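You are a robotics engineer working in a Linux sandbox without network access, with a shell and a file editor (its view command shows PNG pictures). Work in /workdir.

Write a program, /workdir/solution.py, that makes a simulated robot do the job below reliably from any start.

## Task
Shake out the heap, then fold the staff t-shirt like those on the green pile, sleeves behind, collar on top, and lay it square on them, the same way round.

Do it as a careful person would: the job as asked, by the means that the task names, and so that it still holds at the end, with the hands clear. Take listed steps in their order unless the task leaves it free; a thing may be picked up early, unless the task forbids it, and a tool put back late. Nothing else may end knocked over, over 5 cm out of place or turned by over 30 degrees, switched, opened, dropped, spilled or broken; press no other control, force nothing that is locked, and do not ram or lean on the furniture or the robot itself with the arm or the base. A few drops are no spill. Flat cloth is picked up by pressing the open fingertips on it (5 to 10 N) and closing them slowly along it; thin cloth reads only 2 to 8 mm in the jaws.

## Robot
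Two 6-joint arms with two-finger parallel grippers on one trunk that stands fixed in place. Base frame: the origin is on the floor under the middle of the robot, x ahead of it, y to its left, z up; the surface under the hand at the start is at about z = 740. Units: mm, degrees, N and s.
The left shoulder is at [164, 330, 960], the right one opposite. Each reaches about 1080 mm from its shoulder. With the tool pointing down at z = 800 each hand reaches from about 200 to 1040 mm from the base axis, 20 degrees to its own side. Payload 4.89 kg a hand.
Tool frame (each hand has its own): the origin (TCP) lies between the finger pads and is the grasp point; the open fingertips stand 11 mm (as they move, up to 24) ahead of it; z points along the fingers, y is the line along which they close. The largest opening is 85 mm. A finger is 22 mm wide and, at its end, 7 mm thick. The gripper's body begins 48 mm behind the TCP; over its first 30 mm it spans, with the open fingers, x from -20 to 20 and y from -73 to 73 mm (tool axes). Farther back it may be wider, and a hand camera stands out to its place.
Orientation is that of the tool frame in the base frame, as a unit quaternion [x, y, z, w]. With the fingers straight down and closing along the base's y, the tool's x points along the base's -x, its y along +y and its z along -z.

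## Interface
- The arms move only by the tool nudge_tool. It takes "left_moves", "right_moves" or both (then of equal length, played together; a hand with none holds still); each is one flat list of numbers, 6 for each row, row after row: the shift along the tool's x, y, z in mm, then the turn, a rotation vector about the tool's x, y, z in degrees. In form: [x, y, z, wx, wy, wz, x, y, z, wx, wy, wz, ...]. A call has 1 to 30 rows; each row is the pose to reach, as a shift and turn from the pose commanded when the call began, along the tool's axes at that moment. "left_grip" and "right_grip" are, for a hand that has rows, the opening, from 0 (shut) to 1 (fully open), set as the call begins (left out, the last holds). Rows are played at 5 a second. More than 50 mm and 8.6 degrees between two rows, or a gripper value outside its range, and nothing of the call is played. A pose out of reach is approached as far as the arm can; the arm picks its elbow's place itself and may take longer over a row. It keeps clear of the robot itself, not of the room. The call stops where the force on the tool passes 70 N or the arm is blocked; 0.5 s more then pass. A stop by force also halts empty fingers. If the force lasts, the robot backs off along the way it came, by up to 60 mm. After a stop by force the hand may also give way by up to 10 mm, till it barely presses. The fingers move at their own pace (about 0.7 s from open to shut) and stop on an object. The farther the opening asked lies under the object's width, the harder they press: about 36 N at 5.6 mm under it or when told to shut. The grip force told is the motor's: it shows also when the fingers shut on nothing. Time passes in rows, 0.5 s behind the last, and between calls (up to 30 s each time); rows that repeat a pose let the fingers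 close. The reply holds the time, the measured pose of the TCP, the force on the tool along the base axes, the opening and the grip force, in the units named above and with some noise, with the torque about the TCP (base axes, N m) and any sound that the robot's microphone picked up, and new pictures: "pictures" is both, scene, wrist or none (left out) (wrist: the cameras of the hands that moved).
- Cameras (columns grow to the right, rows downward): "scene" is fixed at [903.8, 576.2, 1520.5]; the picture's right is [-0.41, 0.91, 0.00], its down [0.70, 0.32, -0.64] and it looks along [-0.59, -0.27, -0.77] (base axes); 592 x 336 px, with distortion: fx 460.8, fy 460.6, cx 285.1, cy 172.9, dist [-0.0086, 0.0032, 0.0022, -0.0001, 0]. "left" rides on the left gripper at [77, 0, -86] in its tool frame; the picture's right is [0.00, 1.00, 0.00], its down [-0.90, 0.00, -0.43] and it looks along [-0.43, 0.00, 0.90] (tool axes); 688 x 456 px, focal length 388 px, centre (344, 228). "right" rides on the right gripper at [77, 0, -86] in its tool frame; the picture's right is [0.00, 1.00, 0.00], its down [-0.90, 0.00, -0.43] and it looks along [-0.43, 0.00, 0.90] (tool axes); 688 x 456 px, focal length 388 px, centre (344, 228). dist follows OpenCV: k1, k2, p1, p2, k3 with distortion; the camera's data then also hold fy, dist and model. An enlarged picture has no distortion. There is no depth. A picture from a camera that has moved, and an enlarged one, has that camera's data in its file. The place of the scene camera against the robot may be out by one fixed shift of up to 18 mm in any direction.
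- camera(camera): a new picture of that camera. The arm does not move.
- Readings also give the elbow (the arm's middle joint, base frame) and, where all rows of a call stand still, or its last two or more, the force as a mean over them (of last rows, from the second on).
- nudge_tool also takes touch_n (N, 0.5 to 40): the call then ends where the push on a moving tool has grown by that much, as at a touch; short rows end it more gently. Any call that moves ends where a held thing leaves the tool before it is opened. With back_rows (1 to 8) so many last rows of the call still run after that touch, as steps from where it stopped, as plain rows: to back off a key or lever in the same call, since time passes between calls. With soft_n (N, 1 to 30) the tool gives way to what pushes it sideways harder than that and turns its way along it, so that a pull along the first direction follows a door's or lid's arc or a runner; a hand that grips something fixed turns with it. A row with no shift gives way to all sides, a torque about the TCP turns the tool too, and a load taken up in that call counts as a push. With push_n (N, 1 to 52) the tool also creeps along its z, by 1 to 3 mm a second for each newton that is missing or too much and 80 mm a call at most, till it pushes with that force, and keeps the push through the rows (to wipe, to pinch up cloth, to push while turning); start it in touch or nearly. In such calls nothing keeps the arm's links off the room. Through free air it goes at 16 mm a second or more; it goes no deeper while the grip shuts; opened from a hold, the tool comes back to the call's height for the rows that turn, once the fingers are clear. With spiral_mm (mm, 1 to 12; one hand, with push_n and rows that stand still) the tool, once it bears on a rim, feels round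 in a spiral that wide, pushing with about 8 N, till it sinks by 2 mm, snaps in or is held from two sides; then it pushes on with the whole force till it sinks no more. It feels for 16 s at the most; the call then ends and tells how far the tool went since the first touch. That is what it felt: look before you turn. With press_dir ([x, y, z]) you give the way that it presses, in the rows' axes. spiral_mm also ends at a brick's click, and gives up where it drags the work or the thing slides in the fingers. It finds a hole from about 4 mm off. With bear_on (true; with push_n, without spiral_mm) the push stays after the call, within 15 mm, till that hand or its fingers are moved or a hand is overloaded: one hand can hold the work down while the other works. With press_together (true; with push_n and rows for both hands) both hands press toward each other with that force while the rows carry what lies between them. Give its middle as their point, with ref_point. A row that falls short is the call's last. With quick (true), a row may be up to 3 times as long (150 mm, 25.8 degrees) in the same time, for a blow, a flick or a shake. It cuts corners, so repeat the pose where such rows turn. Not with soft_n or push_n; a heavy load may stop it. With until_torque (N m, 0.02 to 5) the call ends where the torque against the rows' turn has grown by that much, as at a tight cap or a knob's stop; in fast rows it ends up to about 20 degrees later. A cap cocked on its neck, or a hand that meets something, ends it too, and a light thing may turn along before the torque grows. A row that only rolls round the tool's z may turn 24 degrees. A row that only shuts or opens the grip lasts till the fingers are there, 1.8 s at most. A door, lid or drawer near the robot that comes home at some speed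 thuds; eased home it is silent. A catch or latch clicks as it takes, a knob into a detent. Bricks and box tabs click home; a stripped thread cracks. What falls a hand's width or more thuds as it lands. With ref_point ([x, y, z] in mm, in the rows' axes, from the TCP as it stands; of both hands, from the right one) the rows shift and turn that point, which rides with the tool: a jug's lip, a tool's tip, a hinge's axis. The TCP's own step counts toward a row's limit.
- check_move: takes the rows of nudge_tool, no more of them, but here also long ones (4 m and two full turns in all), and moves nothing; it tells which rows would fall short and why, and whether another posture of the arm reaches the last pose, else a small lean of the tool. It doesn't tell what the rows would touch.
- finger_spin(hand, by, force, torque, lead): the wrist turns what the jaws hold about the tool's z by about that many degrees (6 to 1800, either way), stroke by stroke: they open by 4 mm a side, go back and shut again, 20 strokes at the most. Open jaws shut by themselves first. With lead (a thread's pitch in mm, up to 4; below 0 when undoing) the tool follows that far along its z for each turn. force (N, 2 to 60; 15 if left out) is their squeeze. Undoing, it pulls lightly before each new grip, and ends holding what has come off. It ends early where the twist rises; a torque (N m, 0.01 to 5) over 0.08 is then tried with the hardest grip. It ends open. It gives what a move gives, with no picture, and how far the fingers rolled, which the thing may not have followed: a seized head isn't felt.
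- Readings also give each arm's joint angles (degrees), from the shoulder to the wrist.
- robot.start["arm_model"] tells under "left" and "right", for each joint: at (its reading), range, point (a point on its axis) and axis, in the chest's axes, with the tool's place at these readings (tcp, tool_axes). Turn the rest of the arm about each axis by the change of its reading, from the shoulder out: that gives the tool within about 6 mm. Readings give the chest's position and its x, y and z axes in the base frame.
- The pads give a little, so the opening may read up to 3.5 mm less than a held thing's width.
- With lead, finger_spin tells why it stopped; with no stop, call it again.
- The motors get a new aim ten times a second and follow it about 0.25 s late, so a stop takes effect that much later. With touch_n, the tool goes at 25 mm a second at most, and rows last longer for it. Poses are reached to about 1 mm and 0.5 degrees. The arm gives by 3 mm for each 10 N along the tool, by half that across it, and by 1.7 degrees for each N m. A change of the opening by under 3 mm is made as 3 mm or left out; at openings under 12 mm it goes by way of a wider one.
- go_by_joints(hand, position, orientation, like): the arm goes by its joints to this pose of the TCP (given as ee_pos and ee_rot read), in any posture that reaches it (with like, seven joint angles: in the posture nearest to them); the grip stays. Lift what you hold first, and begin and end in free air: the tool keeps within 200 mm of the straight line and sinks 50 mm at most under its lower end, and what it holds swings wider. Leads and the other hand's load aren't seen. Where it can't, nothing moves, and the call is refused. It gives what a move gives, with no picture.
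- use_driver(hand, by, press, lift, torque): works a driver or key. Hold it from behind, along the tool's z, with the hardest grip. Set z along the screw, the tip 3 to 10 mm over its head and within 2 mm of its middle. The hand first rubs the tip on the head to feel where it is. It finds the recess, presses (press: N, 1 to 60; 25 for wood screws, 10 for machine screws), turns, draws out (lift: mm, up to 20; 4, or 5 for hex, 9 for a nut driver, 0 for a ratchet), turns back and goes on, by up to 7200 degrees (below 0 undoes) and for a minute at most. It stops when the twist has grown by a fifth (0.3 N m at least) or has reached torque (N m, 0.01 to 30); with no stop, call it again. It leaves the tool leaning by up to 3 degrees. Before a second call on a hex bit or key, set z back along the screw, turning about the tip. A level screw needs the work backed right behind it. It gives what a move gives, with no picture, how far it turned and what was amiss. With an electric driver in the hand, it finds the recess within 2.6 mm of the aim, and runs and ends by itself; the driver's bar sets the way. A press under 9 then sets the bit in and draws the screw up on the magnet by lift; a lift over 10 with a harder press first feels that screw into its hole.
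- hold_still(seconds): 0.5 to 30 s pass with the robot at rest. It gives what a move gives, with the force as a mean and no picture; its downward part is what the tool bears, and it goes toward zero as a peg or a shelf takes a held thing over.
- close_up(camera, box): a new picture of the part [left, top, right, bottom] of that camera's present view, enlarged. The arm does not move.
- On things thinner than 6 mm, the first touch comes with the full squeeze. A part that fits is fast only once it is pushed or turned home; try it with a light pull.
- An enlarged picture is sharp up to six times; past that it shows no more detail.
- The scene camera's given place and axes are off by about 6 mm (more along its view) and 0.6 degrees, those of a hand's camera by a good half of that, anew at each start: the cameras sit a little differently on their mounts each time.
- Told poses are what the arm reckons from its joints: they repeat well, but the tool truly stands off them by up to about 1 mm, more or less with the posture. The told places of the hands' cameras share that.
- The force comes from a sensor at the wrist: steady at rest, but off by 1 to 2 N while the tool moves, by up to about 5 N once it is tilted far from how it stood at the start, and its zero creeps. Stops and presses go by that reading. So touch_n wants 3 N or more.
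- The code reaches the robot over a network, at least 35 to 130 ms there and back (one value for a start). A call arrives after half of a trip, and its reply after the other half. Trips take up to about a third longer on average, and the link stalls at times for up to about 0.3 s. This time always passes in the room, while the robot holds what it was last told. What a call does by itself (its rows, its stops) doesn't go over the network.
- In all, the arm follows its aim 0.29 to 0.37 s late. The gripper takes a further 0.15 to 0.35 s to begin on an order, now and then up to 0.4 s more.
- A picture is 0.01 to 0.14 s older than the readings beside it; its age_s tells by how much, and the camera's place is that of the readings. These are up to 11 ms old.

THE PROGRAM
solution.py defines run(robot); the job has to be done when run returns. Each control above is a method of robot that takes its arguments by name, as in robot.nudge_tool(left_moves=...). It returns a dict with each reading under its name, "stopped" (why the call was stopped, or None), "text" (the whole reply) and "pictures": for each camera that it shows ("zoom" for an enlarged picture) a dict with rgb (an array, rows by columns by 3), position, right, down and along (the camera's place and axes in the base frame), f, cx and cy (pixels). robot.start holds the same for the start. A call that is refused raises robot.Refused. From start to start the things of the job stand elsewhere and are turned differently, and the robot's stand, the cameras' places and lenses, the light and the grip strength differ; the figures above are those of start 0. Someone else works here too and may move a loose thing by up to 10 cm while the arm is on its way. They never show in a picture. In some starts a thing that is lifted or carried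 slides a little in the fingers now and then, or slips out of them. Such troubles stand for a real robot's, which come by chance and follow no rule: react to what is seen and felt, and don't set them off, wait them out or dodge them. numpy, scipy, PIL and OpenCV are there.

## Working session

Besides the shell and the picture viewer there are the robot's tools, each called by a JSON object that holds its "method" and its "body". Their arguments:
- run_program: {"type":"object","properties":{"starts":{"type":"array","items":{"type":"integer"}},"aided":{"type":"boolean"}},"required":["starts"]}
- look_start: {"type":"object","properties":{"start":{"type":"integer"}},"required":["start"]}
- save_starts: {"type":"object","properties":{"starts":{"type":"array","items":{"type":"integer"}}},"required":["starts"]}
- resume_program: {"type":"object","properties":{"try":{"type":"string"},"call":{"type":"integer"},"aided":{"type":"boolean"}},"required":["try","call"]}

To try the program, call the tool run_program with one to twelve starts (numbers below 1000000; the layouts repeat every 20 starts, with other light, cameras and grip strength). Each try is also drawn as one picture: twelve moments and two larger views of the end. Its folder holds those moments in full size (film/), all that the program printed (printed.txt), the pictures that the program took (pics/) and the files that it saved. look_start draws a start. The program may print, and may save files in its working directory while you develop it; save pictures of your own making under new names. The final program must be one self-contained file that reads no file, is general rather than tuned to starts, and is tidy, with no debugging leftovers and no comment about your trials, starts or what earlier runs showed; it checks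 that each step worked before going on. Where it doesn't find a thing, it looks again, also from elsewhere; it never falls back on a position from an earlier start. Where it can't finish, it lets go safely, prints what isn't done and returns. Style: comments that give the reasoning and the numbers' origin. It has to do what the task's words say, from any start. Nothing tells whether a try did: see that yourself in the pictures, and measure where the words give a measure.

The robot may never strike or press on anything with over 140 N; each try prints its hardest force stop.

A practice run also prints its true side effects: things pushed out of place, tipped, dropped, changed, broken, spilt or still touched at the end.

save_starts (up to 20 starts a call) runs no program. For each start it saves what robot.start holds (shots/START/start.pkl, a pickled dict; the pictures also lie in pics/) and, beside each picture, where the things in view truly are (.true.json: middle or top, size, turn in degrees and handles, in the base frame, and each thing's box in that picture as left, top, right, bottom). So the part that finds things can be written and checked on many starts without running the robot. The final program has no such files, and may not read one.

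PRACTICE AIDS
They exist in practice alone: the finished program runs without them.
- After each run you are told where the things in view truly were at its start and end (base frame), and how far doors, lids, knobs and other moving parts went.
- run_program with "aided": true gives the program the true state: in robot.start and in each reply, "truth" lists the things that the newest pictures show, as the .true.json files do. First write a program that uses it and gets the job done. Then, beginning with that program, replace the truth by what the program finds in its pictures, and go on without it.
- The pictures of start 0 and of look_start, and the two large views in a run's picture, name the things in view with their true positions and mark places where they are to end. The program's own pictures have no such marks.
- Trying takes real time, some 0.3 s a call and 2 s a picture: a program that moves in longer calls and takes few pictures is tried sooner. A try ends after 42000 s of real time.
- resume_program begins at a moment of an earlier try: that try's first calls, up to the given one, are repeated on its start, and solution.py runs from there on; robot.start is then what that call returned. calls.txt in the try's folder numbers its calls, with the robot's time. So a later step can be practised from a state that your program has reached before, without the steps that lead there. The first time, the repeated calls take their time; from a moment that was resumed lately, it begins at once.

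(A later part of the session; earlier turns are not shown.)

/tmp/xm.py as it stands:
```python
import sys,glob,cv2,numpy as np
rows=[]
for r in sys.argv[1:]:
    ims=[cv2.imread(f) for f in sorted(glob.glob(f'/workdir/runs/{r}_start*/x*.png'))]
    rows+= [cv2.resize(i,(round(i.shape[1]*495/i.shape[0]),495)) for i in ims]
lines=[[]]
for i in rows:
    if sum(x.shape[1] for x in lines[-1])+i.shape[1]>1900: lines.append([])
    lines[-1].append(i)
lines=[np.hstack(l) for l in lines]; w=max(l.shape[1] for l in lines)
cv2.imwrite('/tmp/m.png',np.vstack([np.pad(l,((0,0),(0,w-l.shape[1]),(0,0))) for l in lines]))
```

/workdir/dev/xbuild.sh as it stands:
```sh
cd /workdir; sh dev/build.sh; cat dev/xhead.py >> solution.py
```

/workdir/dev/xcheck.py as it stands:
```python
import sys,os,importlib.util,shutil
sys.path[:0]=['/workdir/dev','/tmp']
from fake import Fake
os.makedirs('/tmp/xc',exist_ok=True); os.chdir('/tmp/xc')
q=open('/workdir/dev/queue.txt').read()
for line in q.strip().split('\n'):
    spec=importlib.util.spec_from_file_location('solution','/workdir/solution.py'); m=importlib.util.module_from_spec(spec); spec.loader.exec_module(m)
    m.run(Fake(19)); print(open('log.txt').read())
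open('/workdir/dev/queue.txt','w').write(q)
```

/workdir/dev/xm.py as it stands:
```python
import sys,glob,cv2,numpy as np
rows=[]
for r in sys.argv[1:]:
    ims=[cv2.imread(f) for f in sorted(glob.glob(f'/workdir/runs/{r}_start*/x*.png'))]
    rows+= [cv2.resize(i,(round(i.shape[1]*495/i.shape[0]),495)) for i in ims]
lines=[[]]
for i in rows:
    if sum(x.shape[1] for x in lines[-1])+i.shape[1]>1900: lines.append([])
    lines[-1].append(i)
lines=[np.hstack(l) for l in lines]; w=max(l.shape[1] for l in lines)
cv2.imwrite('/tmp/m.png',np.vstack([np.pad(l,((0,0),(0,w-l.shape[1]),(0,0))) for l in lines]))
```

```bash
cd /workdir; cat dev/p2_see.py
```

```text
# ------------------------------------------------------------------------------ seeing from above
CELL = 2.0
ORIGIN = np.array([100.0, -650.0])
GRID = (580, 1050)  # rows along x and columns along y: the table and the floor round it
# One open finger in a hand camera's picture, with a margin; the other is its mirror image.
FINGER = np.array([(168, 272), (220, 272), (228, 345), (185, 456), (0, 456), (0, 408), (50, 394), (95, 358), (135, 303)])


def to_mm(cells):
    return np.asarray(cells, float) * CELL + ORIGIN


def to_cell(xy):
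    return (np.asarray(xy, float) - ORIGIN) / CELL


def points(mask):
    return to_mm(np.argwhere(mask))


def sample(grid, xy):
    return ndimage.map_coordinates(grid.astype(np.float32), np.atleast_2d(to_cell(xy)).T, order=1)


def disc(radius):
    return cv2.getStructuringElement(cv2.MORPH_ELLIPSE, (2 * int(radius / CELL) + 1,) * 2)


def blobs(mask, least):
    """The connected parts of a mask that have at least this area, largest first."""
    labels, _ = ndimage.label(mask)
    area = np.bincount(labels.ravel())[1:] * CELL ** 2
    return [labels == k + 1 for k in np.argsort(-area) if area[k] >= least]


def greenness(rgb):
    """About 0.15 on the shirts and 0 on the table, in light or shade."""
    return (rgb[..., 1] - np.maximum(rgb[..., 0], rgb[..., 2])) / (rgb.sum(-1) + 0.06)


def is_cup(rgb):
    """The orange cup of the print: red far above blue, unlike the cream tub or the brown floor."""
    return (rgb[..., 0] - rgb[..., 2] > 0.2 * rgb.sum(-1)) & (rgb[..., 0] > 0.6)


class View:
    """A hand camera's picture, with its colours scaled so that the table is (1, 1, 1)."""

    def __init__(self, picture, turn=(0.0, 0.0, 0.0)):
        rgb = picture["rgb"].astype(np.float32)
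        level = np.percentile(rgb, 75)
        self.dim = level < 45
        rgb = cv2.GaussianBlur(rgb, (0, 0), 2.0 if self.dim else 0.6) / max(level, 1.0)   # dim pictures are grainy
        self.clear = np.zeros(rgb.shape[:2], np.uint8)
        self.clear[3:-3, 3:-3] = 1
        cv2.fillPoly(self.clear, [FINGER, FINGER * [-1, 1] + [rgb.shape[1], 0]], 0)
        plain = rgb[(self.clear > 0) & (greenness(rgb) < 0.04)]
        light = plain.sum(1)
        table = light >= max(np.median(light), 0.6 * np.percentile(light, 92))     # the floor is far darker
        self.rgb = rgb / np.maximum(np.median(plain[table], axis=0), 0.02)
        self.position = np.array(picture["position"], float)
        self.lens = np.array([[picture["f"], 0, picture["cx"]], [0, picture["f"], picture["cy"]], [0, 0, 1]])
        self.axes = Rot.from_rotvec(turn, degrees=True).as_matrix() @ [picture[k] for k in ("right", "down", "along")]

    def flatten(self, z):
        """The picture laid on the level z, and how steeply each cell is seen (0 where it is not)."""
        cells = np.column_stack([[0, CELL, 0], [CELL, 0, 0], at(ORIGIN, z) - self.position])
        rgb, seen = (cv2.warpPerspective(image, self.lens @ self.axes @ cells, GRID[::-1],
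                                         flags=cv2.WARP_INVERSE_MAP | cv2.INTER_LINEAR) for image in (self.rgb, self.clear))
        x, y = (ORIGIN[k] + CELL * np.arange(GRID[k]) - self.position[k] for k in (0, 1))
        steep = 1 / (1 + (x[:, None] ** 2 + y[None] ** 2) / (self.position[2] - z) ** 2)
        return rgb, seen * steep * (0.3 if self.dim else 1.0)

    def shade(self, corners, z):
        """The cells of the level z that lie behind a solid with these corners."""
        rays = corners - self.position
        ends = self.position[:2] + rays[:, :2] * (z - self.position[2]) / rays[:, 2:]
        hidden = np.zeros(GRID, np.uint8)
        cv2.fillConvexPoly(hidden, cv2.convexHull(np.round(to_cell(ends)[:, ::-1]).astype(np.int32)), 1)
        return hidden > 0


class Map:
    """Several views on one level, each cell from the steepest. hidden: corners of a solid to leave out."""

    def __init__(self, views, z, hidden=None):
        self.rgb, best = np.zeros(GRID + (3,), np.float32), np.zeros(GRID)
        for view in views:
            rgb, steep = view.flatten(z)
            if hidden is not None:
                steep[view.shade(hidden, z)] = 0
            self.rgb[steep > best] = rgb[steep > best]
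            best = np.maximum(best, steep)
        self.seen = best > 0
        self.green = ndimage.binary_opening(greenness(self.rgb) > 0.06, iterations=2)
        self.orange = is_cup(self.rgb) & (cv2.dilate(self.green.astype(np.uint8), disc(30)) > 0)
        # Closing by 10 mm takes in the print's letters where a fold runs through them.
        closed = cv2.morphologyEx((self.green | self.orange).astype(np.uint8), cv2.MORPH_CLOSE, disc(10))
        self.cloth = ndimage.binary_fill_holes(closed)

    def prints(self, within=True, edge=0.0):
        """For each whole print that shows: the middle of its cup, and the bearing from there to the word."""
        found, white = [], points(self.cloth & within & ~self.orange & (greenness(self.rgb) < 0.06))
        cups = [points(blob).mean(0) for blob in blobs(self.orange & within, 350)]     # the orange has 900 square mm
        if not cups and len(white) > 150 and np.median(white[:, 0]) < edge + 70:
            cups = [np.median(white, axis=0) - (45, 0)]     # the cup hangs over the table's edge
        for cup in cups:
            near = white[distances(white, cup) < 110] - cup
            down = unit(near.sum(0))
            for _ in range(3):
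                word = near[near @ down > 28]
                if len(word) < 150:
                    break
                down = np.linalg.eigh(np.cov(word.T))[1][:, 0]
                down *= np.sign(word.mean(0) @ down)
            else:   # the word is 140 mm long and 48 mm under the cup; its letters skew the fit by 0.8 degrees
                across, under = word @ [down[1], -down[0]], word.mean(0) @ down - 48
                if 115 < np.ptp(across) < 170 and abs(across.mean()) < 15 and abs(under) < 14:
                    found.append((cup + under * down, bearing(down) - 0.8))
        return found

    def rim(self, mask, near_edge=0.0):
        """Points every 8 mm along the true outline of a mask, and their outward normals."""
        lines = cv2.findContours(mask.astype(np.uint8), cv2.RETR_EXTERNAL, cv2.CHAIN_APPROX_NONE)[0]
        line = np.vstack([ndimage.gaussian_filter1d(to_mm(part[:, 0, ::-1]), 1.5, axis=0, mode="wrap")[::4]
                          for part in lines])
        soft = cv2.GaussianBlur(mask.astype(np.float32), (0, 0), 3.5)
        normals = -np.column_stack([sample(slope, line) for slope in np.gradient(soft)])
        normals /= np.linalg.norm(normals, axis=1, keepdims=True) + 1e-9
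        true = (sample(self.seen, line + 8 * normals) > 0.9) & (line[:, 0] > near_edge + 4)
        return (line + CELL / 2 * normals)[true], normals[true]


def near_edge(views):
    """x of the table's near edge: the commonest step from the dark floor to the light top."""
    found = []
    for view in views:
        rgb, steep = view.flatten(TABLE)
        light = np.log(cv2.blur(rgb.sum(2), (9, 1)) + 0.06)
        step = (light[4:] - light[:-4]) * (steep[4:] > 0) * (steep[:-4] > 0) * (greenness(rgb)[:-4] < 0.04)
        step = ndimage.uniform_filter1d(step[:275, ::5], 3, axis=0)    # as far as x = 650
        found += list(ORIGIN[0] + CELL * (step.argmax(0)[step.max(0) > 0.25] + 2))
    found = np.array(found)
    if len(found) < 20:
        return None
    commonest = found[np.argmax((np.abs(found[:, None] - found) < 8).sum(1))]
    return float(found[np.abs(found - commonest) < 12].mean())


# ------------------------------------------------------------------------------ patterns
class Pose:
    """Where a pattern lies: u runs across it and v from the neck to the hem, along the bearing."""

    def __init__(self, neck, way):
        self.neck, self.way = np.array(neck, float), float(way)
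        self.axes = np.array([along(way - 90), along(way)])

    def world(self, uv):
        return self.neck + np.asarray(uv, float) @ self.axes

    def own(self, xy):
        return (np.asarray(xy, float) - self.neck) @ self.axes.T


class Pattern:
    """A symmetric outline with the print's cup on its middle line, to be fitted to a partly hidden rim."""

    def __init__(self, half, cup):
        half = np.array(half, float)
        self.corners = np.vstack([half, half[-2:0:-1] * [-1, 1]])
        self.cup = np.array([0.0, cup])
        line, normals = [], []
        for a, b in zip(self.corners, np.roll(self.corners, -1, axis=0)):
            count = max(round(norm(b - a) / 4), 1)
            line += [a + (b - a) * (k + 0.5) / count for k in range(count)]
            normals += [unit(b - a)[::-1] * [1, -1]] * count
        self.line, self.normals = np.array(line), np.array(normals)
        self.tree = spatial.cKDTree(self.line)

    def compare(self, pose, rim, normals, spread):
        """For each rim point: how far it lies outside, how well it matches (0 to 1), the nearest normal."""
        own = pose.own(rim)
        distance, k = self.tree.query(own)
        outside = ((own - self.line[k]) * self.normals[k]).sum(1)
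        normal = self.normals[k] @ pose.axes
        match = np.exp(-0.5 * (distance / spread) ** 2) * ((normal * normals).sum(1) > 0.85)
        return np.where(distance > 6, np.sign(outside) * distance, outside), match, normal

    def from_print(self, cup, way):
        return Pose(cup - self.cup[1] * along(way), way)

    def refine(self, pose, rim, normals, cup=None):
        """Draws the outline onto the rim in ever narrower steps; the cup counts as 160 mm of rim each way."""
        for spread in (26, 20, 16, 13, 10, 10):
            outside, weight, normal = self.compare(pose, rim, normals, spread)
            places, pivot = rim, pose.world(self.cup)
            if cup is not None:
                places, normal = np.vstack([rim, cup, cup]), np.vstack([normal, np.eye(2)])
                outside, weight = np.append(outside, cup - pivot), np.append(weight, [20, 20])
            arm = (places - pivot) / 300
            rows = np.column_stack([normal, arm[:, 0] * normal[:, 1] - arm[:, 1] * normal[:, 0]])
            step = np.linalg.solve(rows.T @ (rows * weight[:, None]) + 0.3 * np.eye(3), rows.T @ (weight * outside))
            pose = self.from_print(pivot + step[:2], pose.way + np.degrees(step[2] / 300))
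        return pose

    def search(self, rim, normals, likely=None):
        """The pose that matches the longest stretch of rim and leaves the least of it outside.
        A bearing near the likely one counts as 240 mm of rim: the body alone is nearly square."""
        guesses = []
        for way in range(0, 360, 4):    # each pair of points with like normals votes for a place of the neck
            axes = Pose((0, 0), way).axes
            i, j = np.nonzero(normals @ (self.normals[::2] @ axes).T > 0.975)
            cells = np.round((rim[i] - self.line[::2][j] @ axes + 1500) / 14).astype(int).clip(0, 255)
            votes = np.bincount(cells[:, 0] * 256 + cells[:, 1], minlength=256 * 256).reshape(256, 256)
            votes = cv2.blur(votes.astype(np.float32), (2, 2))
            for _ in range(4):
                i, j = np.unravel_index(votes.argmax(), votes.shape)
                guesses.append(Pose((np.array([i, j]) - 0.5) * 14 - 1500, way))
                votes[max(i - 4, 0):i + 5, max(j - 4, 0):j + 5] = 0

        def worth(pose, spread):
            outside, match, _ = self.compare(pose, rim, normals, spread)
            bonus = 30 if likely is not None and abs(wrap(pose.way - likely)) < 30 else 0
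            return match.sum() - np.clip((outside - 15) / 30, 0, 1).sum() + bonus

        guesses.sort(key=lambda pose: -worth(pose, 18))
        return max((self.refine(guess, rim, normals) for guess in guesses[:30]), key=lambda pose: worth(pose, 11))

    def matched(self, pose, rim, normals):
        """The rim points that lie on the outline, as (u, v)."""
        return pose.own(rim[self.compare(pose, rim, normals, 12)[1] > 0.4])


# Half outlines in mm, from the middle of the collar round to the middle of the far end, and the v
# of the cup; measured in top views of the spread shirt and of the pile.
SHOULDER, CUFF, HEM = np.array([208.0, 58.0]), np.array([368.0, 162.0]), np.array([243.0, 665.0])
SHIRT = Pattern([(0, 20), (45, 16), (78, 0), SHOULDER, CUFF, (298, 286), (246, 272), HEM, (0, HEM[1])], 228)
PILE = Pattern([(0, 17), (45, 13), (73, 0), (87, 17), (138, 32), (134, 346), (0, 351)], 228)


class Shirt:
    """What a map shows of the shirt on the table."""

    def __init__(self, chart, mask, edge, likely=None):
        self.chart, self.mask, self.edge = chart, mask, edge
        self.cloth = points(mask)
        self.rim, self.normals = chart.rim(mask, edge)
        prints = chart.prints(mask, edge)
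        self.printed = SHIRT.from_print(*prints[0]) if prints else None     # the pose by the print alone
        if prints:
            chest = self.printed.own(self.rim)[:, 1] < 500      # the cloth shears, so far parts mislead
            self.pose = SHIRT.refine(self.printed, self.rim[chest], self.normals[chest], prints[0][0])
        else:
            self.pose = SHIRT.search(self.rim, self.normals, likely)
        self.matched = SHIRT.matched(self.pose, self.rim, self.normals)
        self.spread = self.covers(230, 70, 630)
        # Heaps and bunches match up to 570 mm of the outline by chance, a half-open shirt 900 mm.
        spill = min(8 * (SHIRT.compare(self.pose, self.rim, self.normals, 12)[0] > 30).sum(), 100)
        as_laid = likely is not None and abs(wrap(self.pose.way - likely)) < 30 and self.spread > 0.85
        self.known = self.spread > 0.42 and 8 * len(self.matched) - spill > (300 if prints or as_laid else 620)
        self.face = self.upper_face() if self.known and self.spread > 0.75 else None

    def upper_face(self):
        """Which face lies up; None where a fold across the chest could hide the print."""
        places = self.pose.world(list(itertools.product(range(-70, 71, 4), range(190, 300, 4))))
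        ink = sample(self.mask & (greenness(self.chart.rgb) < 0.06), places).mean()     # 0.25 on the whole print
        if self.printed or ink > 0.04:
            return "front"
        plain = (self.chart.orange & self.mask).sum() < 25
        return "back" if plain and self.spread > 0.8 and self.covers(100, 130, 300) > 0.95 else None

    def covers(self, half, first, last, pose=None):
        """The share of a strip of the pattern, as far as it is on the table, that has cloth."""
        strip = itertools.product(np.linspace(-half, half, 31), np.arange(first, last + 1, 10))
        places = (pose or self.pose).world(list(strip))
        places = places[(places[:, 0] > self.edge + 6) & (sample(self.chart.seen, places) > 0.9)]
        return float(sample(self.mask, places).mean()) if len(places) > 30 else 0.0

    def width(self, side, v):
        """How far the cloth reaches from the print's middle line along the row v."""
        steps = np.arange(0, 340, 2.0)
        rows = [sample(self.mask, self.printed.world([(side * u, v + off) for u in steps])) for off in (-20, 0, 20)]
        return min(steps[np.argmax(np.append(row[:-1] < 0.5, True))] for row in rows)

    def found(self, low, high):
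        """The length of rim that matches the pattern within a box of (u, v)."""
        low, high = np.minimum(low, high), np.maximum(low, high)
        return 8 * int(np.all((self.matched >= low) & (self.matched <= high), axis=1).sum())

    def corner(self, uv, outward, radius):
        """The grip for the outermost tip of cloth near a place of the pattern, or None."""
        near = self.cloth[distances(self.cloth, self.pose.world(uv)) < radius]
        if len(near) == 0:
            return None
        tip = near[np.argmax(near @ (np.array(outward) @ self.pose.axes))]
        return grip_at(self.cloth, tip) if distances(self.rim, tip).min() < 14 else None

    def hem_grips(self, side, onward):
        """Grips at a corner of the hem and, in case that is out of reach, farther on along an edge.
        Where the corner is tucked in or hangs over the table's edge, the rim next to it serves."""
        near = self.rim[distances(self.rim, self.pose.world(HEM * [side, 1])) < 190]
        if len(near) == 0:
            return []
        corner = near[np.argmax(self.pose.own(near) @ (side, 1))]
        onward = np.array(onward) @ self.pose.axes
        edge = self.rim[np.abs(self.normals @ onward) < 0.7]
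        tips = [edge[np.argmin(distances(edge, corner + step * onward))] for step in (45, 75, 105)]
        return [grip_at(self.cloth, tip) for tip in [corner] + tips if norm(tip - corner) < 140]

    def sleeve_grips(self, side):
        """Grips on the sleeve's top edge where that lies free, from the cuff to the shoulder."""
        grips = []
        for share, outward, radius in [(1, (1, -0.2), 60)] + [(share, (0.55, -0.84), 30) for share in (0.7, 0.4, 0.1)]:
            uv = (SHOULDER + share * (CUFF - SHOULDER)) * [side, 1]
            grip = self.corner(uv, np.array(outward) * [side, 1], radius)
            if grip and grip[0][0] > self.edge + 15 and (share == 1 or self.found(uv - 70, uv + 70) >= 72):
                grips.append(grip)
        return grips

    def waist_fold(self):
        """The straight edge just under the word: its v, and its skew against the word in degrees; or None."""
        u, v = self.printed.own(self.rim[self.normals @ self.printed.axes[1] > 0.8]).T
        on = (np.abs(u) < 200) & (np.abs(v - 360) < 60)
        if on.sum() < 30:
            return None
        slope, offset = np.polyfit(u[on], v[on], 1)
        return (offset, np.degrees(np.arctan(slope))) if np.std(v[on] - slope * u[on]) < 5 else None

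    def collar(self, pose):
        """The v of the collar's points in a pose, and the share of the collar's outline that shows there.
        A collar that hangs over the table's edge cannot be seen, and is pulled straight by its weight."""
        line = SHIRT.line[(np.abs(SHIRT.line[:, 0]) < 150) & (SHIRT.line[:, 1] < 60)]
        if pose.world((0, 12))[0] < self.edge:
            return -5.0, 1.0
        shifts = np.array(list(itertools.product(range(-30, 31, 2), range(-16, 31, 2))), float)
        places = pose.world(line + shifts[:, None])
        shown = places[..., 0] > self.edge + 6
        match = np.exp(-0.5 * (spatial.cKDTree(self.rim).query(places)[0] / 6) ** 2)
        shares = (match * shown).sum(1) / np.maximum(shown.sum(1), len(line) / 2)
        return shifts[np.argmax(shares), 1], shares.max()

    def tips(self):
        """Grips for the sharp places of the rim, sharpest first; a lone corner is thinner than a fold."""
        kernel = disc(45).astype(np.float32)
        share = sample(cv2.filter2D(self.mask.astype(np.float32), -1, kernel / kernel.sum()), self.rim)
        tips = []
        for tip in self.rim[np.argsort(share)]:
            if tip[0] > self.edge + 15 and all(norm(tip - other) > 60 for other in tips):
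                tips.append(tip)
        return [grip_at(self.cloth, tip) for tip in tips[:8]]


def grip_at(cloth, tip):
    """A place 22 mm inside a tip of cloth, and the bearing across the tip for the fingers to close along."""
    inward = unit(cloth[distances(cloth, tip) < 45].mean(0) - tip)
    return tip + 22 * inward, bearing(inward) + 90
```

```bash
cd /workdir; sh dev/xbuild.sh; timeout 500 python dev/xcheck.py 2>&1 | tail -5; cat dev/xhead.py; cat dev/fin2.py
```

```text
[14 move 11] t=23.8 real=1 l:[524, 39, 886] L56 F[0.0, 0.0, 0.0] w20.0 r:[763, 25, 896] L20 F[0.0, 0.0, 0.0] w20.0
[15 move 11] t=26.6 real=1 l:[639, 271, 1254] L8 F[0.0, 0.0, 0.0] w85.0 r:[639, -129, 1254] L8 F[0.0, 0.0, 0.0] w85.0
[20 move 27] t=32.6 real=1 l:[567, 766, 1244] L0 F[0.0, 0.0, 0.0] w85.0 r:[581, -253, 922] L0 F[0.0, 0.0, 0.0] w30.000000000000004
[21 move 6] t=34.4 real=1 l:[639, 271, 1254] L8 F[0.0, 0.0, 0.0] w85.0 r:[639, -129, 1254] L8 F[0.0, 0.0, 0.0] w85.0


# ================================================================ experiments from a resumed moment
def restore(robot,name):
    spy=Spy(robot); job=DevJob(spy); st=pickle.load(open(f'/workdir/dev/{name}.pkl','rb'))
    job.edge,job.top,job.pile,job.turns,job.tub=st['edge'],st['top'],Pose(*st['pile']),st['turns'],(np.array(st['tub']) if np.ndim(st['tub']) else np.array([st['edge']+452,st['tub']])); job.set_solids(); job.st=st
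    return job
def run(robot):
    lines=open('/workdir/dev/queue.txt').read().strip().split('\n')
    if not lines[0]: print('queue empty'); return
    open('/workdir/dev/queue.txt','w').write('\n'.join(lines[1:])); print(lines[0])
    scope=dict(globals(),robot=robot); exec(open('/workdir/dev/x.py').read(),scope)
    try: exec(lines[0],scope)
    except Exception: print(traceback.format_exc())
from re2 import *
ims=[]
for d in sorted(glob.glob('/workdir/runs/%s_start*'%sys.argv[1])):
    for tag,j,x in looks(d):
        if tag=='look': pile=j.pile; n=j.n
        last=x
    ch=S.Map([last],j.top+14); m=[m for m in S.blobs(ch.cloth,20000) if S.sample(m,pile.world((0,171)))[0]>.5][0]; own=pile.own(ch.rim(m)[0]); out=[]
    for row in (60,120,200,270,330):
        u=own[np.abs(own[:,1]-row)<10,0]; out.append('%4.0f..%3.0f(%3.0f)'%(u.min(),u.max(),np.ptp(u)))
    r=cv2.minAreaRect(own.astype(np.float32)); p=ch.prints(m)[0]
    print(d[-3:],*out,'v %.0f..%.0f'%(own[:,1].min(),own[:,1].max()),'rect',np.round(sorted(r[1])),'ang %.1f'%S.wrap(r[2],90),'cup',pile.own(p[0]).round(),'%.1f'%S.wrap(p[1]-pile.way),'pile',pile.world((0,171)).round(),'%.1f'%pile.way)
    k=1.1; uv=np.stack(np.meshgrid(np.arange(-190,190,1/k),np.arange(-50,400,1/k)),-1); uv[...,0]*=-1; W=pile.world(uv.reshape(-1,2)); q=(np.c_[W,np.full(len(W),j.top+14)]-last.position)@(last.lens@last.axes).T; q=(q[:,:2]/q[:,2:]).reshape(uv.shape).astype(np.float32)
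    im=(cv2.remap(last.rgb,q[...,0],q[...,1],cv2.INTER_CUBIC)[:,:,::-1]*230).clip(0,255).astype(np.uint8).copy()
    cv2.polylines(im,[((S.PILE.corners+(190,50))*k).round().astype(np.int32)],True,(255,0,255),1); cv2.putText(im,d[-3:],(5,18),0,.6,(0,255,255),2); ims.append(im)
while len(ims)%4: ims.append(0*ims[0])
cv2.imwrite('/tmp/m.png',np.vstack([np.hstack(ims[i:i+4]) for i in range(0,len(ims),4)]))
```

{"method": "resume_program", "body": {"try": "026_start406", "call": 75, "aided": true}}

```text
start 406: the program ran to its end; ended at 176 s after 25 calls; force stops 0; side effects: none; picture: runs/029_start406/film.png
truly, at the start (base frame, mm): green staff t-shirt middle [707.0, 362.0, 784.0], its own corners (two of the hem, then the upper outer ends) [[613.0, 354.0, 744.0], [718.0, 381.0, 742.0], [627.0, 237.0, 752.0], [638.0, 422.0, 741.0]], the middle of its top edge [816.0, 331.0, 745.0], 12% lying open; folded green t-shirt middle [685.0, -125.0, 769.0], turned -90.0 degrees; folded green t-shirt middle [691.0, -133.0, 749.0], turned -93.0 degrees
truly, at the end (base frame, mm): green staff t-shirt middle [674.0, -136.0, 791.0], its own corners (two of the hem, then the upper outer ends) [[795.0, -91.0, 781.0], [796.0, -176.0, 786.0], [741.0, -90.0, 780.0], [726.0, -179.0, 788.0]], the middle of its top edge [859.0, -128.0, 782.0], 29% lying open
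lay3('st406',watch=True)
order True
laid: top 826.0 centre [674.0, -135.0, 792.0] corners [[830.0, -281.0, 780.0], [830.0, 3.0, 787.0], [523.0, -4.0, 796.0], [518.0, -266.0, 818.0]]
pat0: top 819.0 centre [674.0, -136.0, 791.0] corners [[830.0, -282.0, 779.0], [830.0, 3.0, 787.0], [523.0, -4.0, 796.0], [509.0, -261.0, 804.0]]
```

```bash
cd /workdir; python dev/xm.py 029; ls runs/029_start406; cp /tmp/m.png /tmp/m29.png; python dev/xm.py 028; cp /tmp/m.png /tmp/m28.png
```

```text
calls.txt
film
film.png
log.pkl
log.txt
pics
printed.txt
solution.py
x01_hang.png
x02_hang.png
x03_hang.png
x04_over.png
x05_over.png
x06_over.png
x07_laid.png
x08_pat0.png
```

View /tmp/m29.png

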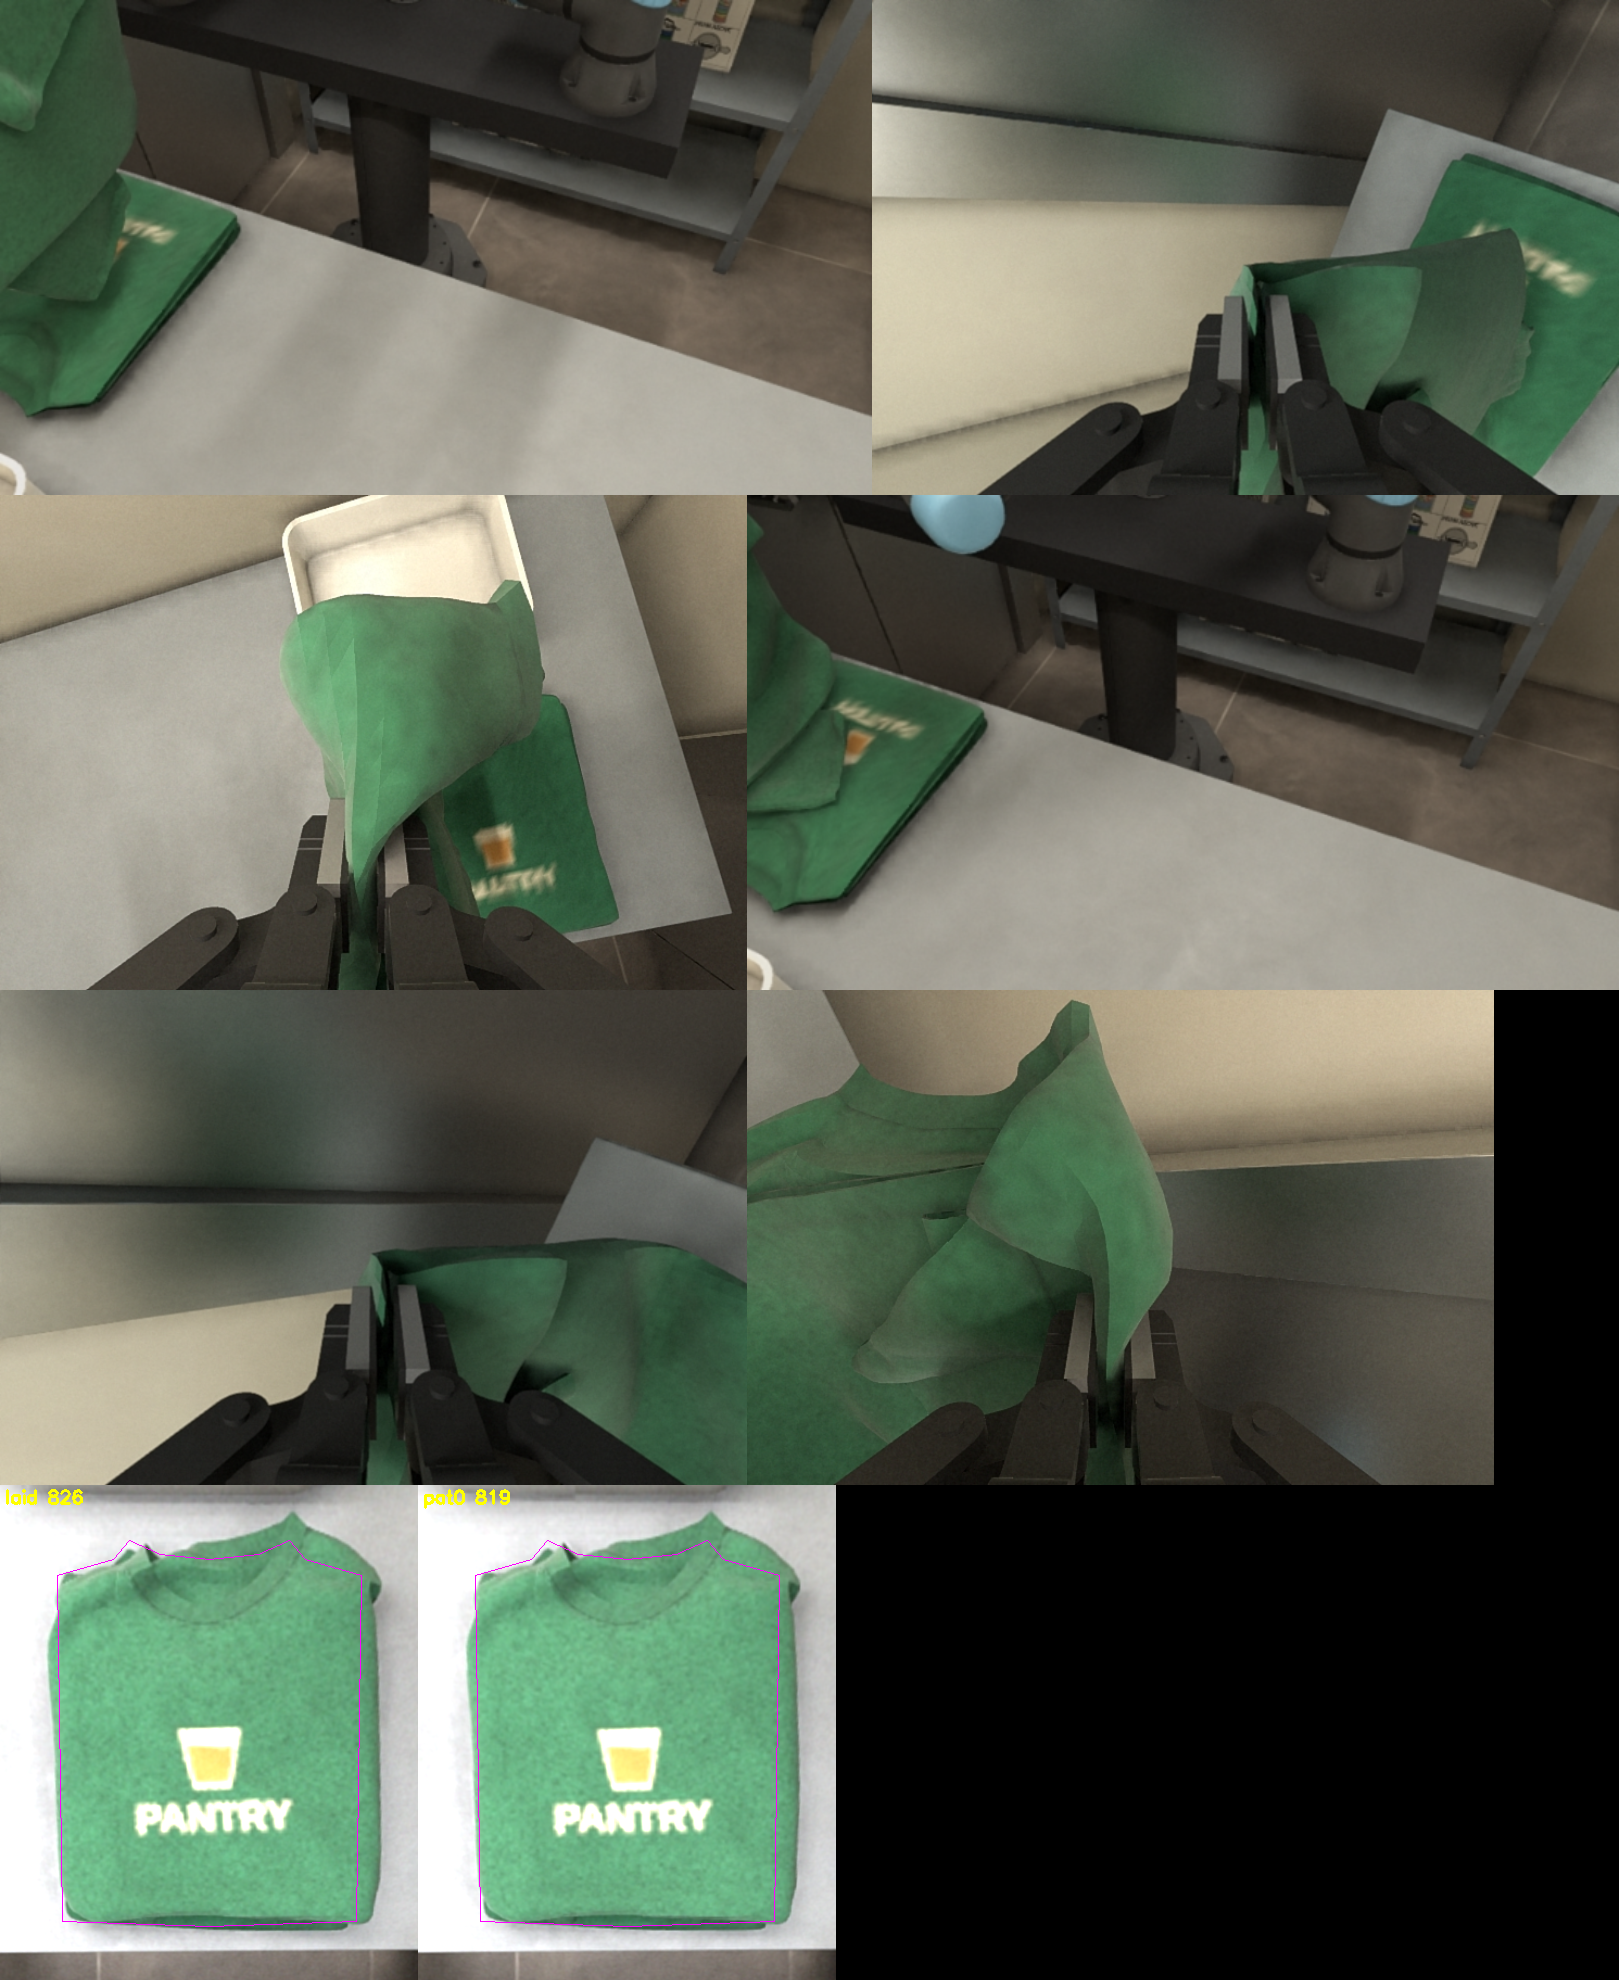

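View /tmp/m28.png

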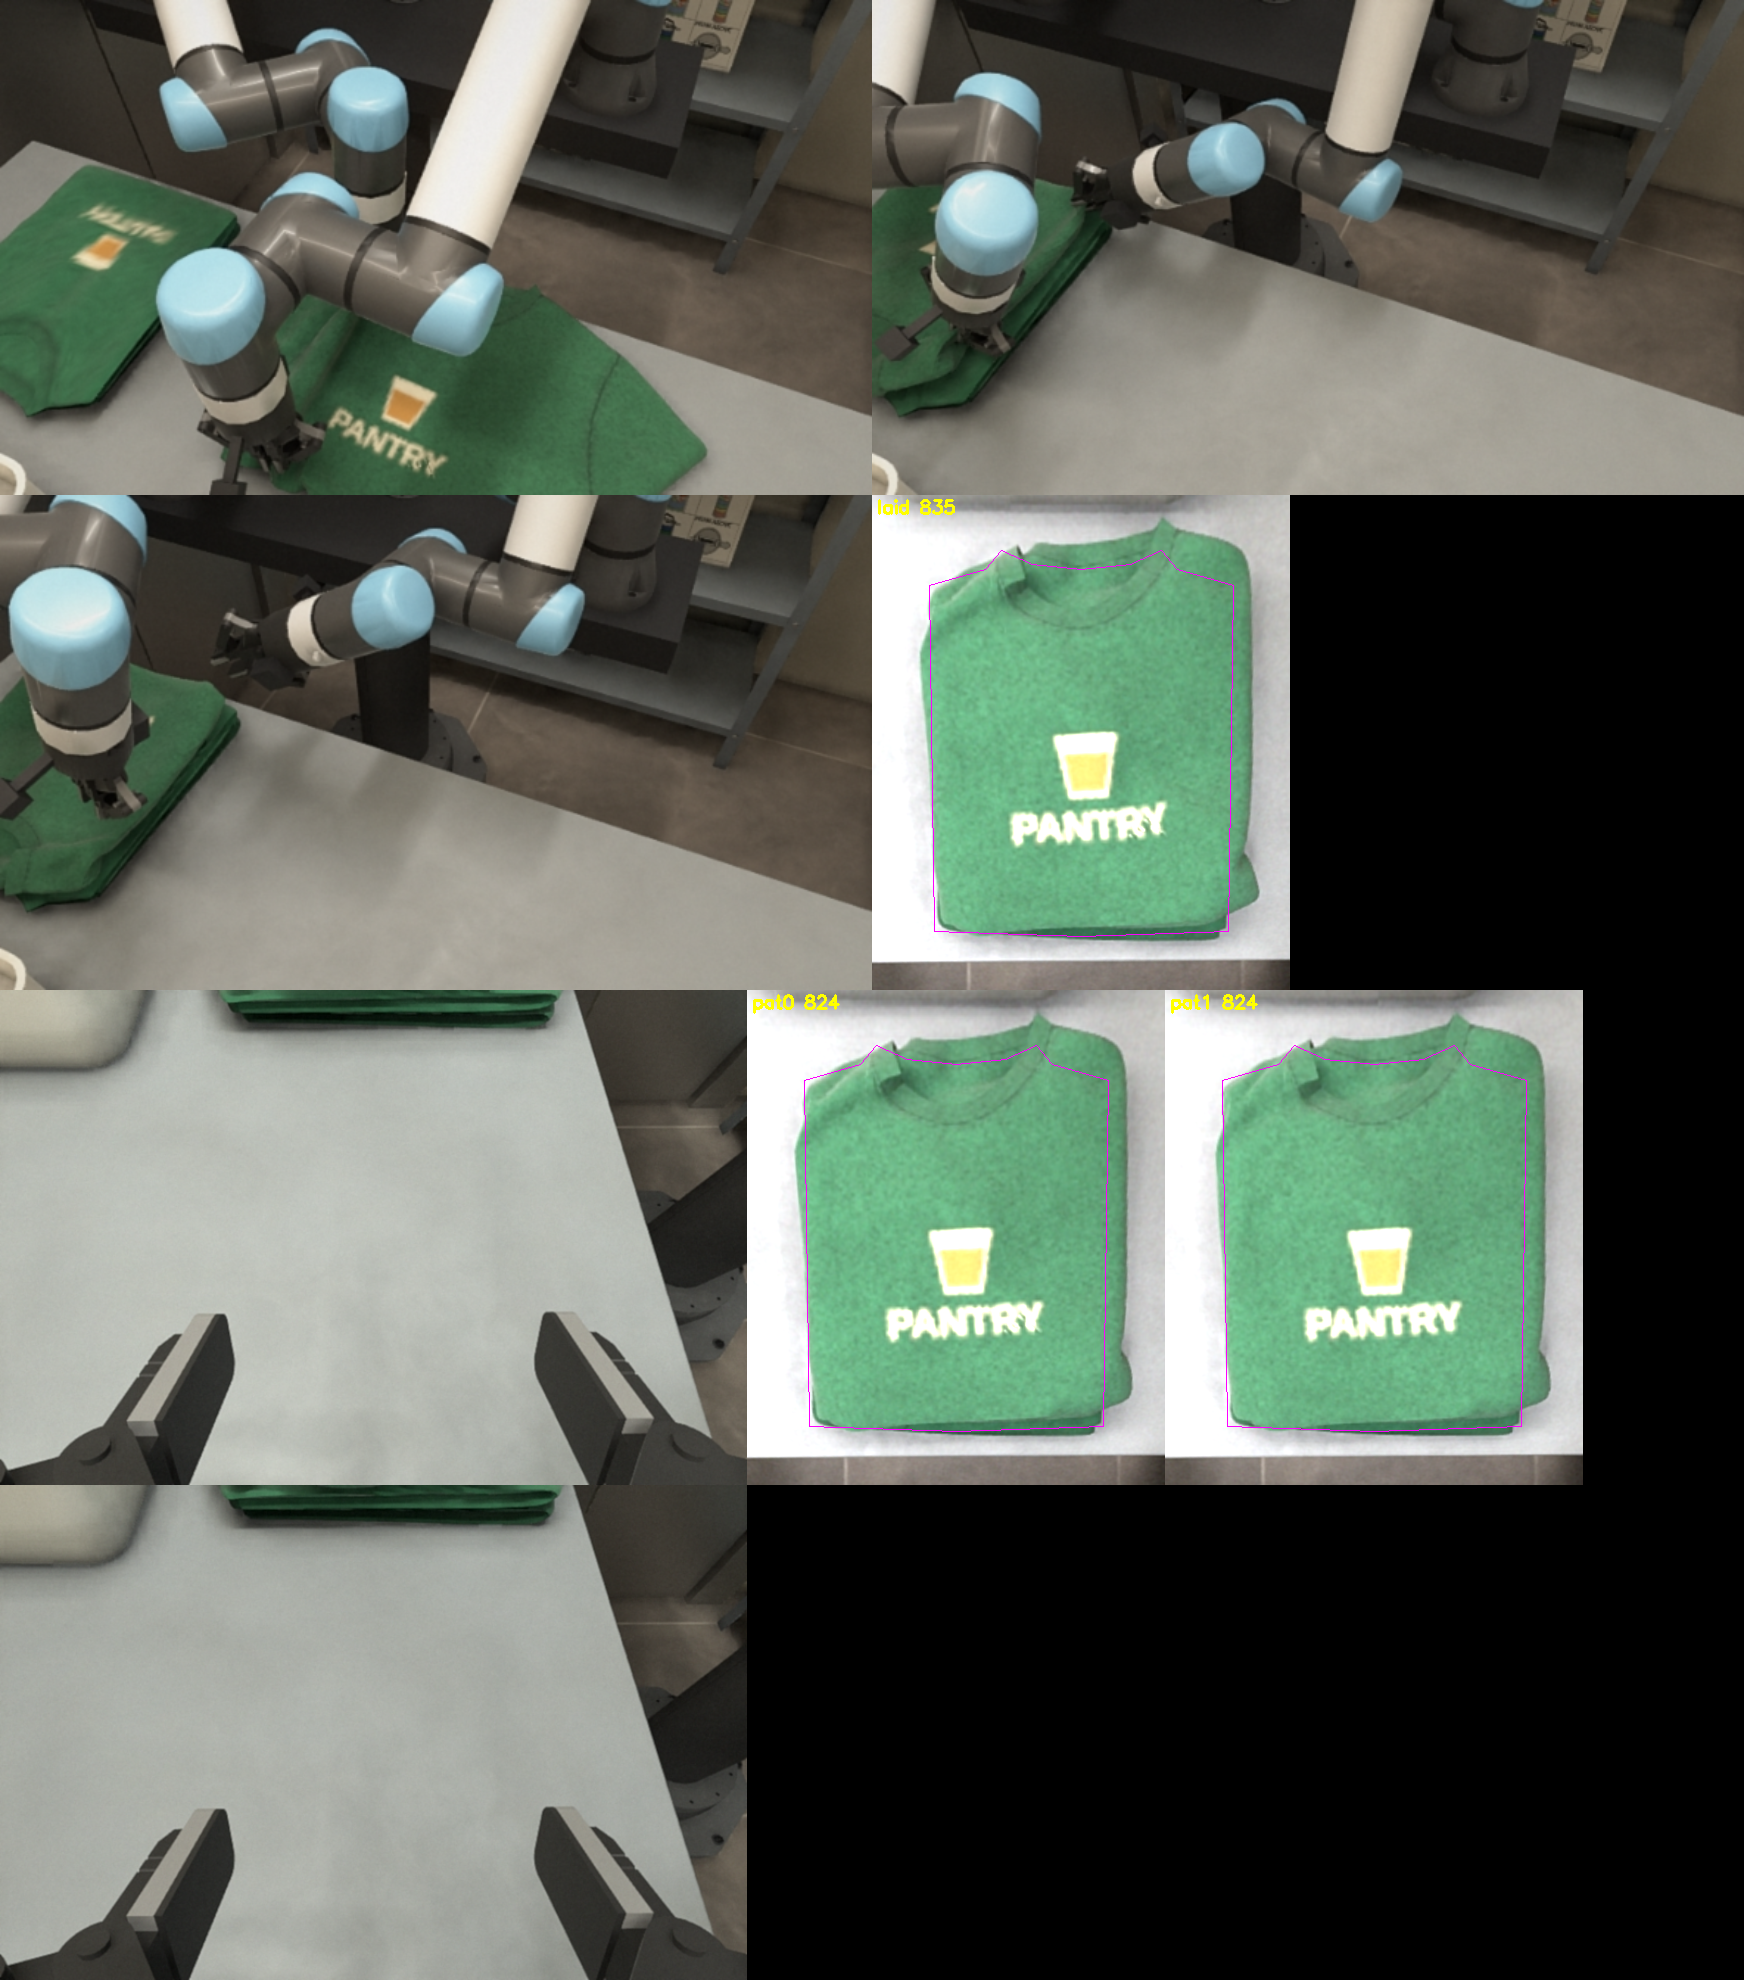

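```bash
cd /workdir/dev; python fin2.py 026; cp /tmp/m.png /tmp/m26.png
```

```text
401 -142..136(278) -143..134(277) -144..132(276) -142..136(278) -144..128(272) v -12..368 rect [281. 380.] ang 0.5 cup [ -1. 215.] -1.1 pile [ 633. -149.] -179.9
402 -151..134(285) -153..133(286) -152..130(282) -154..130(284) -145..130(276) v 10..350 rect [289. 340.] ang 0.5 cup [-10. 219.] -0.6 pile [ 588. -168.] -179.5
404 -149..142(291) -150..140(290) -148..138(286) -150..137(287) -143..137(280) v -6..351 rect [296. 358.] ang 1.6 cup [ -5. 217.] 1.8 pile [ 542. -116.] -177.0
405 -141..137(278) -141..137(278) -140..136(276) -138..138(276) -127..138(266) v -12..367 rect [279. 378.] ang -0.7 cup [ -6. 212.] -0.6 pile [572. -97.] -179.6
406 -125..165(290) -126..166(292) -124..163(288) -122..165(286) -117..162(279) v -20..359 rect [292. 379.] ang 0.6 cup [ 23. 211.] -0.7 pile [ 686. -129.] -180.6
409 -150..139(289) -151..137(288) -150..132(282) -148..130(278) -144..130(274) v -6..377 rect [290. 383.] ang -0.2 cup [-16. 218.] 0.6 pile [ 525. -144.] -179.8
410 -145..137(282) -146..135(281) -148..133(280) -148..132(281) -144..131(275) v -15..366 rect [285. 381.] ang 0.7 cup [ -6. 217.] 1.5 pile [ 581. -102.] -175.6
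411 -151..142(293) -151..143(294) -150..138(288) -149..137(286) -145..140(285) v -5..356 rect [298. 361.] ang -0.1 cup [  3. 225.] 0.2 pile [ 532. -134.] -175.2
412 -146..136(282) -145..135(280) -144..137(280) -140..144(284) -137..146(283) v -19..360 rect [287. 384.] ang -2.2 cup [  2. 207.] 0.9 pile [ 585. -111.] -179.1
413 -152..146(298) -152..149(300) -149..143(292) -144..146(290) -142..145(287) v -2..353 rect [300. 353.] ang -0.4 cup [  7. 221.] -2.4 pile [674. -92.] -179.6
416 -142..136(278) -143..135(278) -144..132(276) -143..133(276) -144..132(275) v -5..351 rect [280. 356.] ang 0.3 cup [-19. 215.] 1.1 pile [ 589. -114.] -180.8
418 -154..146(300) -153..137(291) -155..134(289) -156..137(293) -150..133(283) v -9..358 rect [301. 368.] ang 0.7 cup [  6. 222.] 1.3 pile [ 631. -128.] -175.7
```

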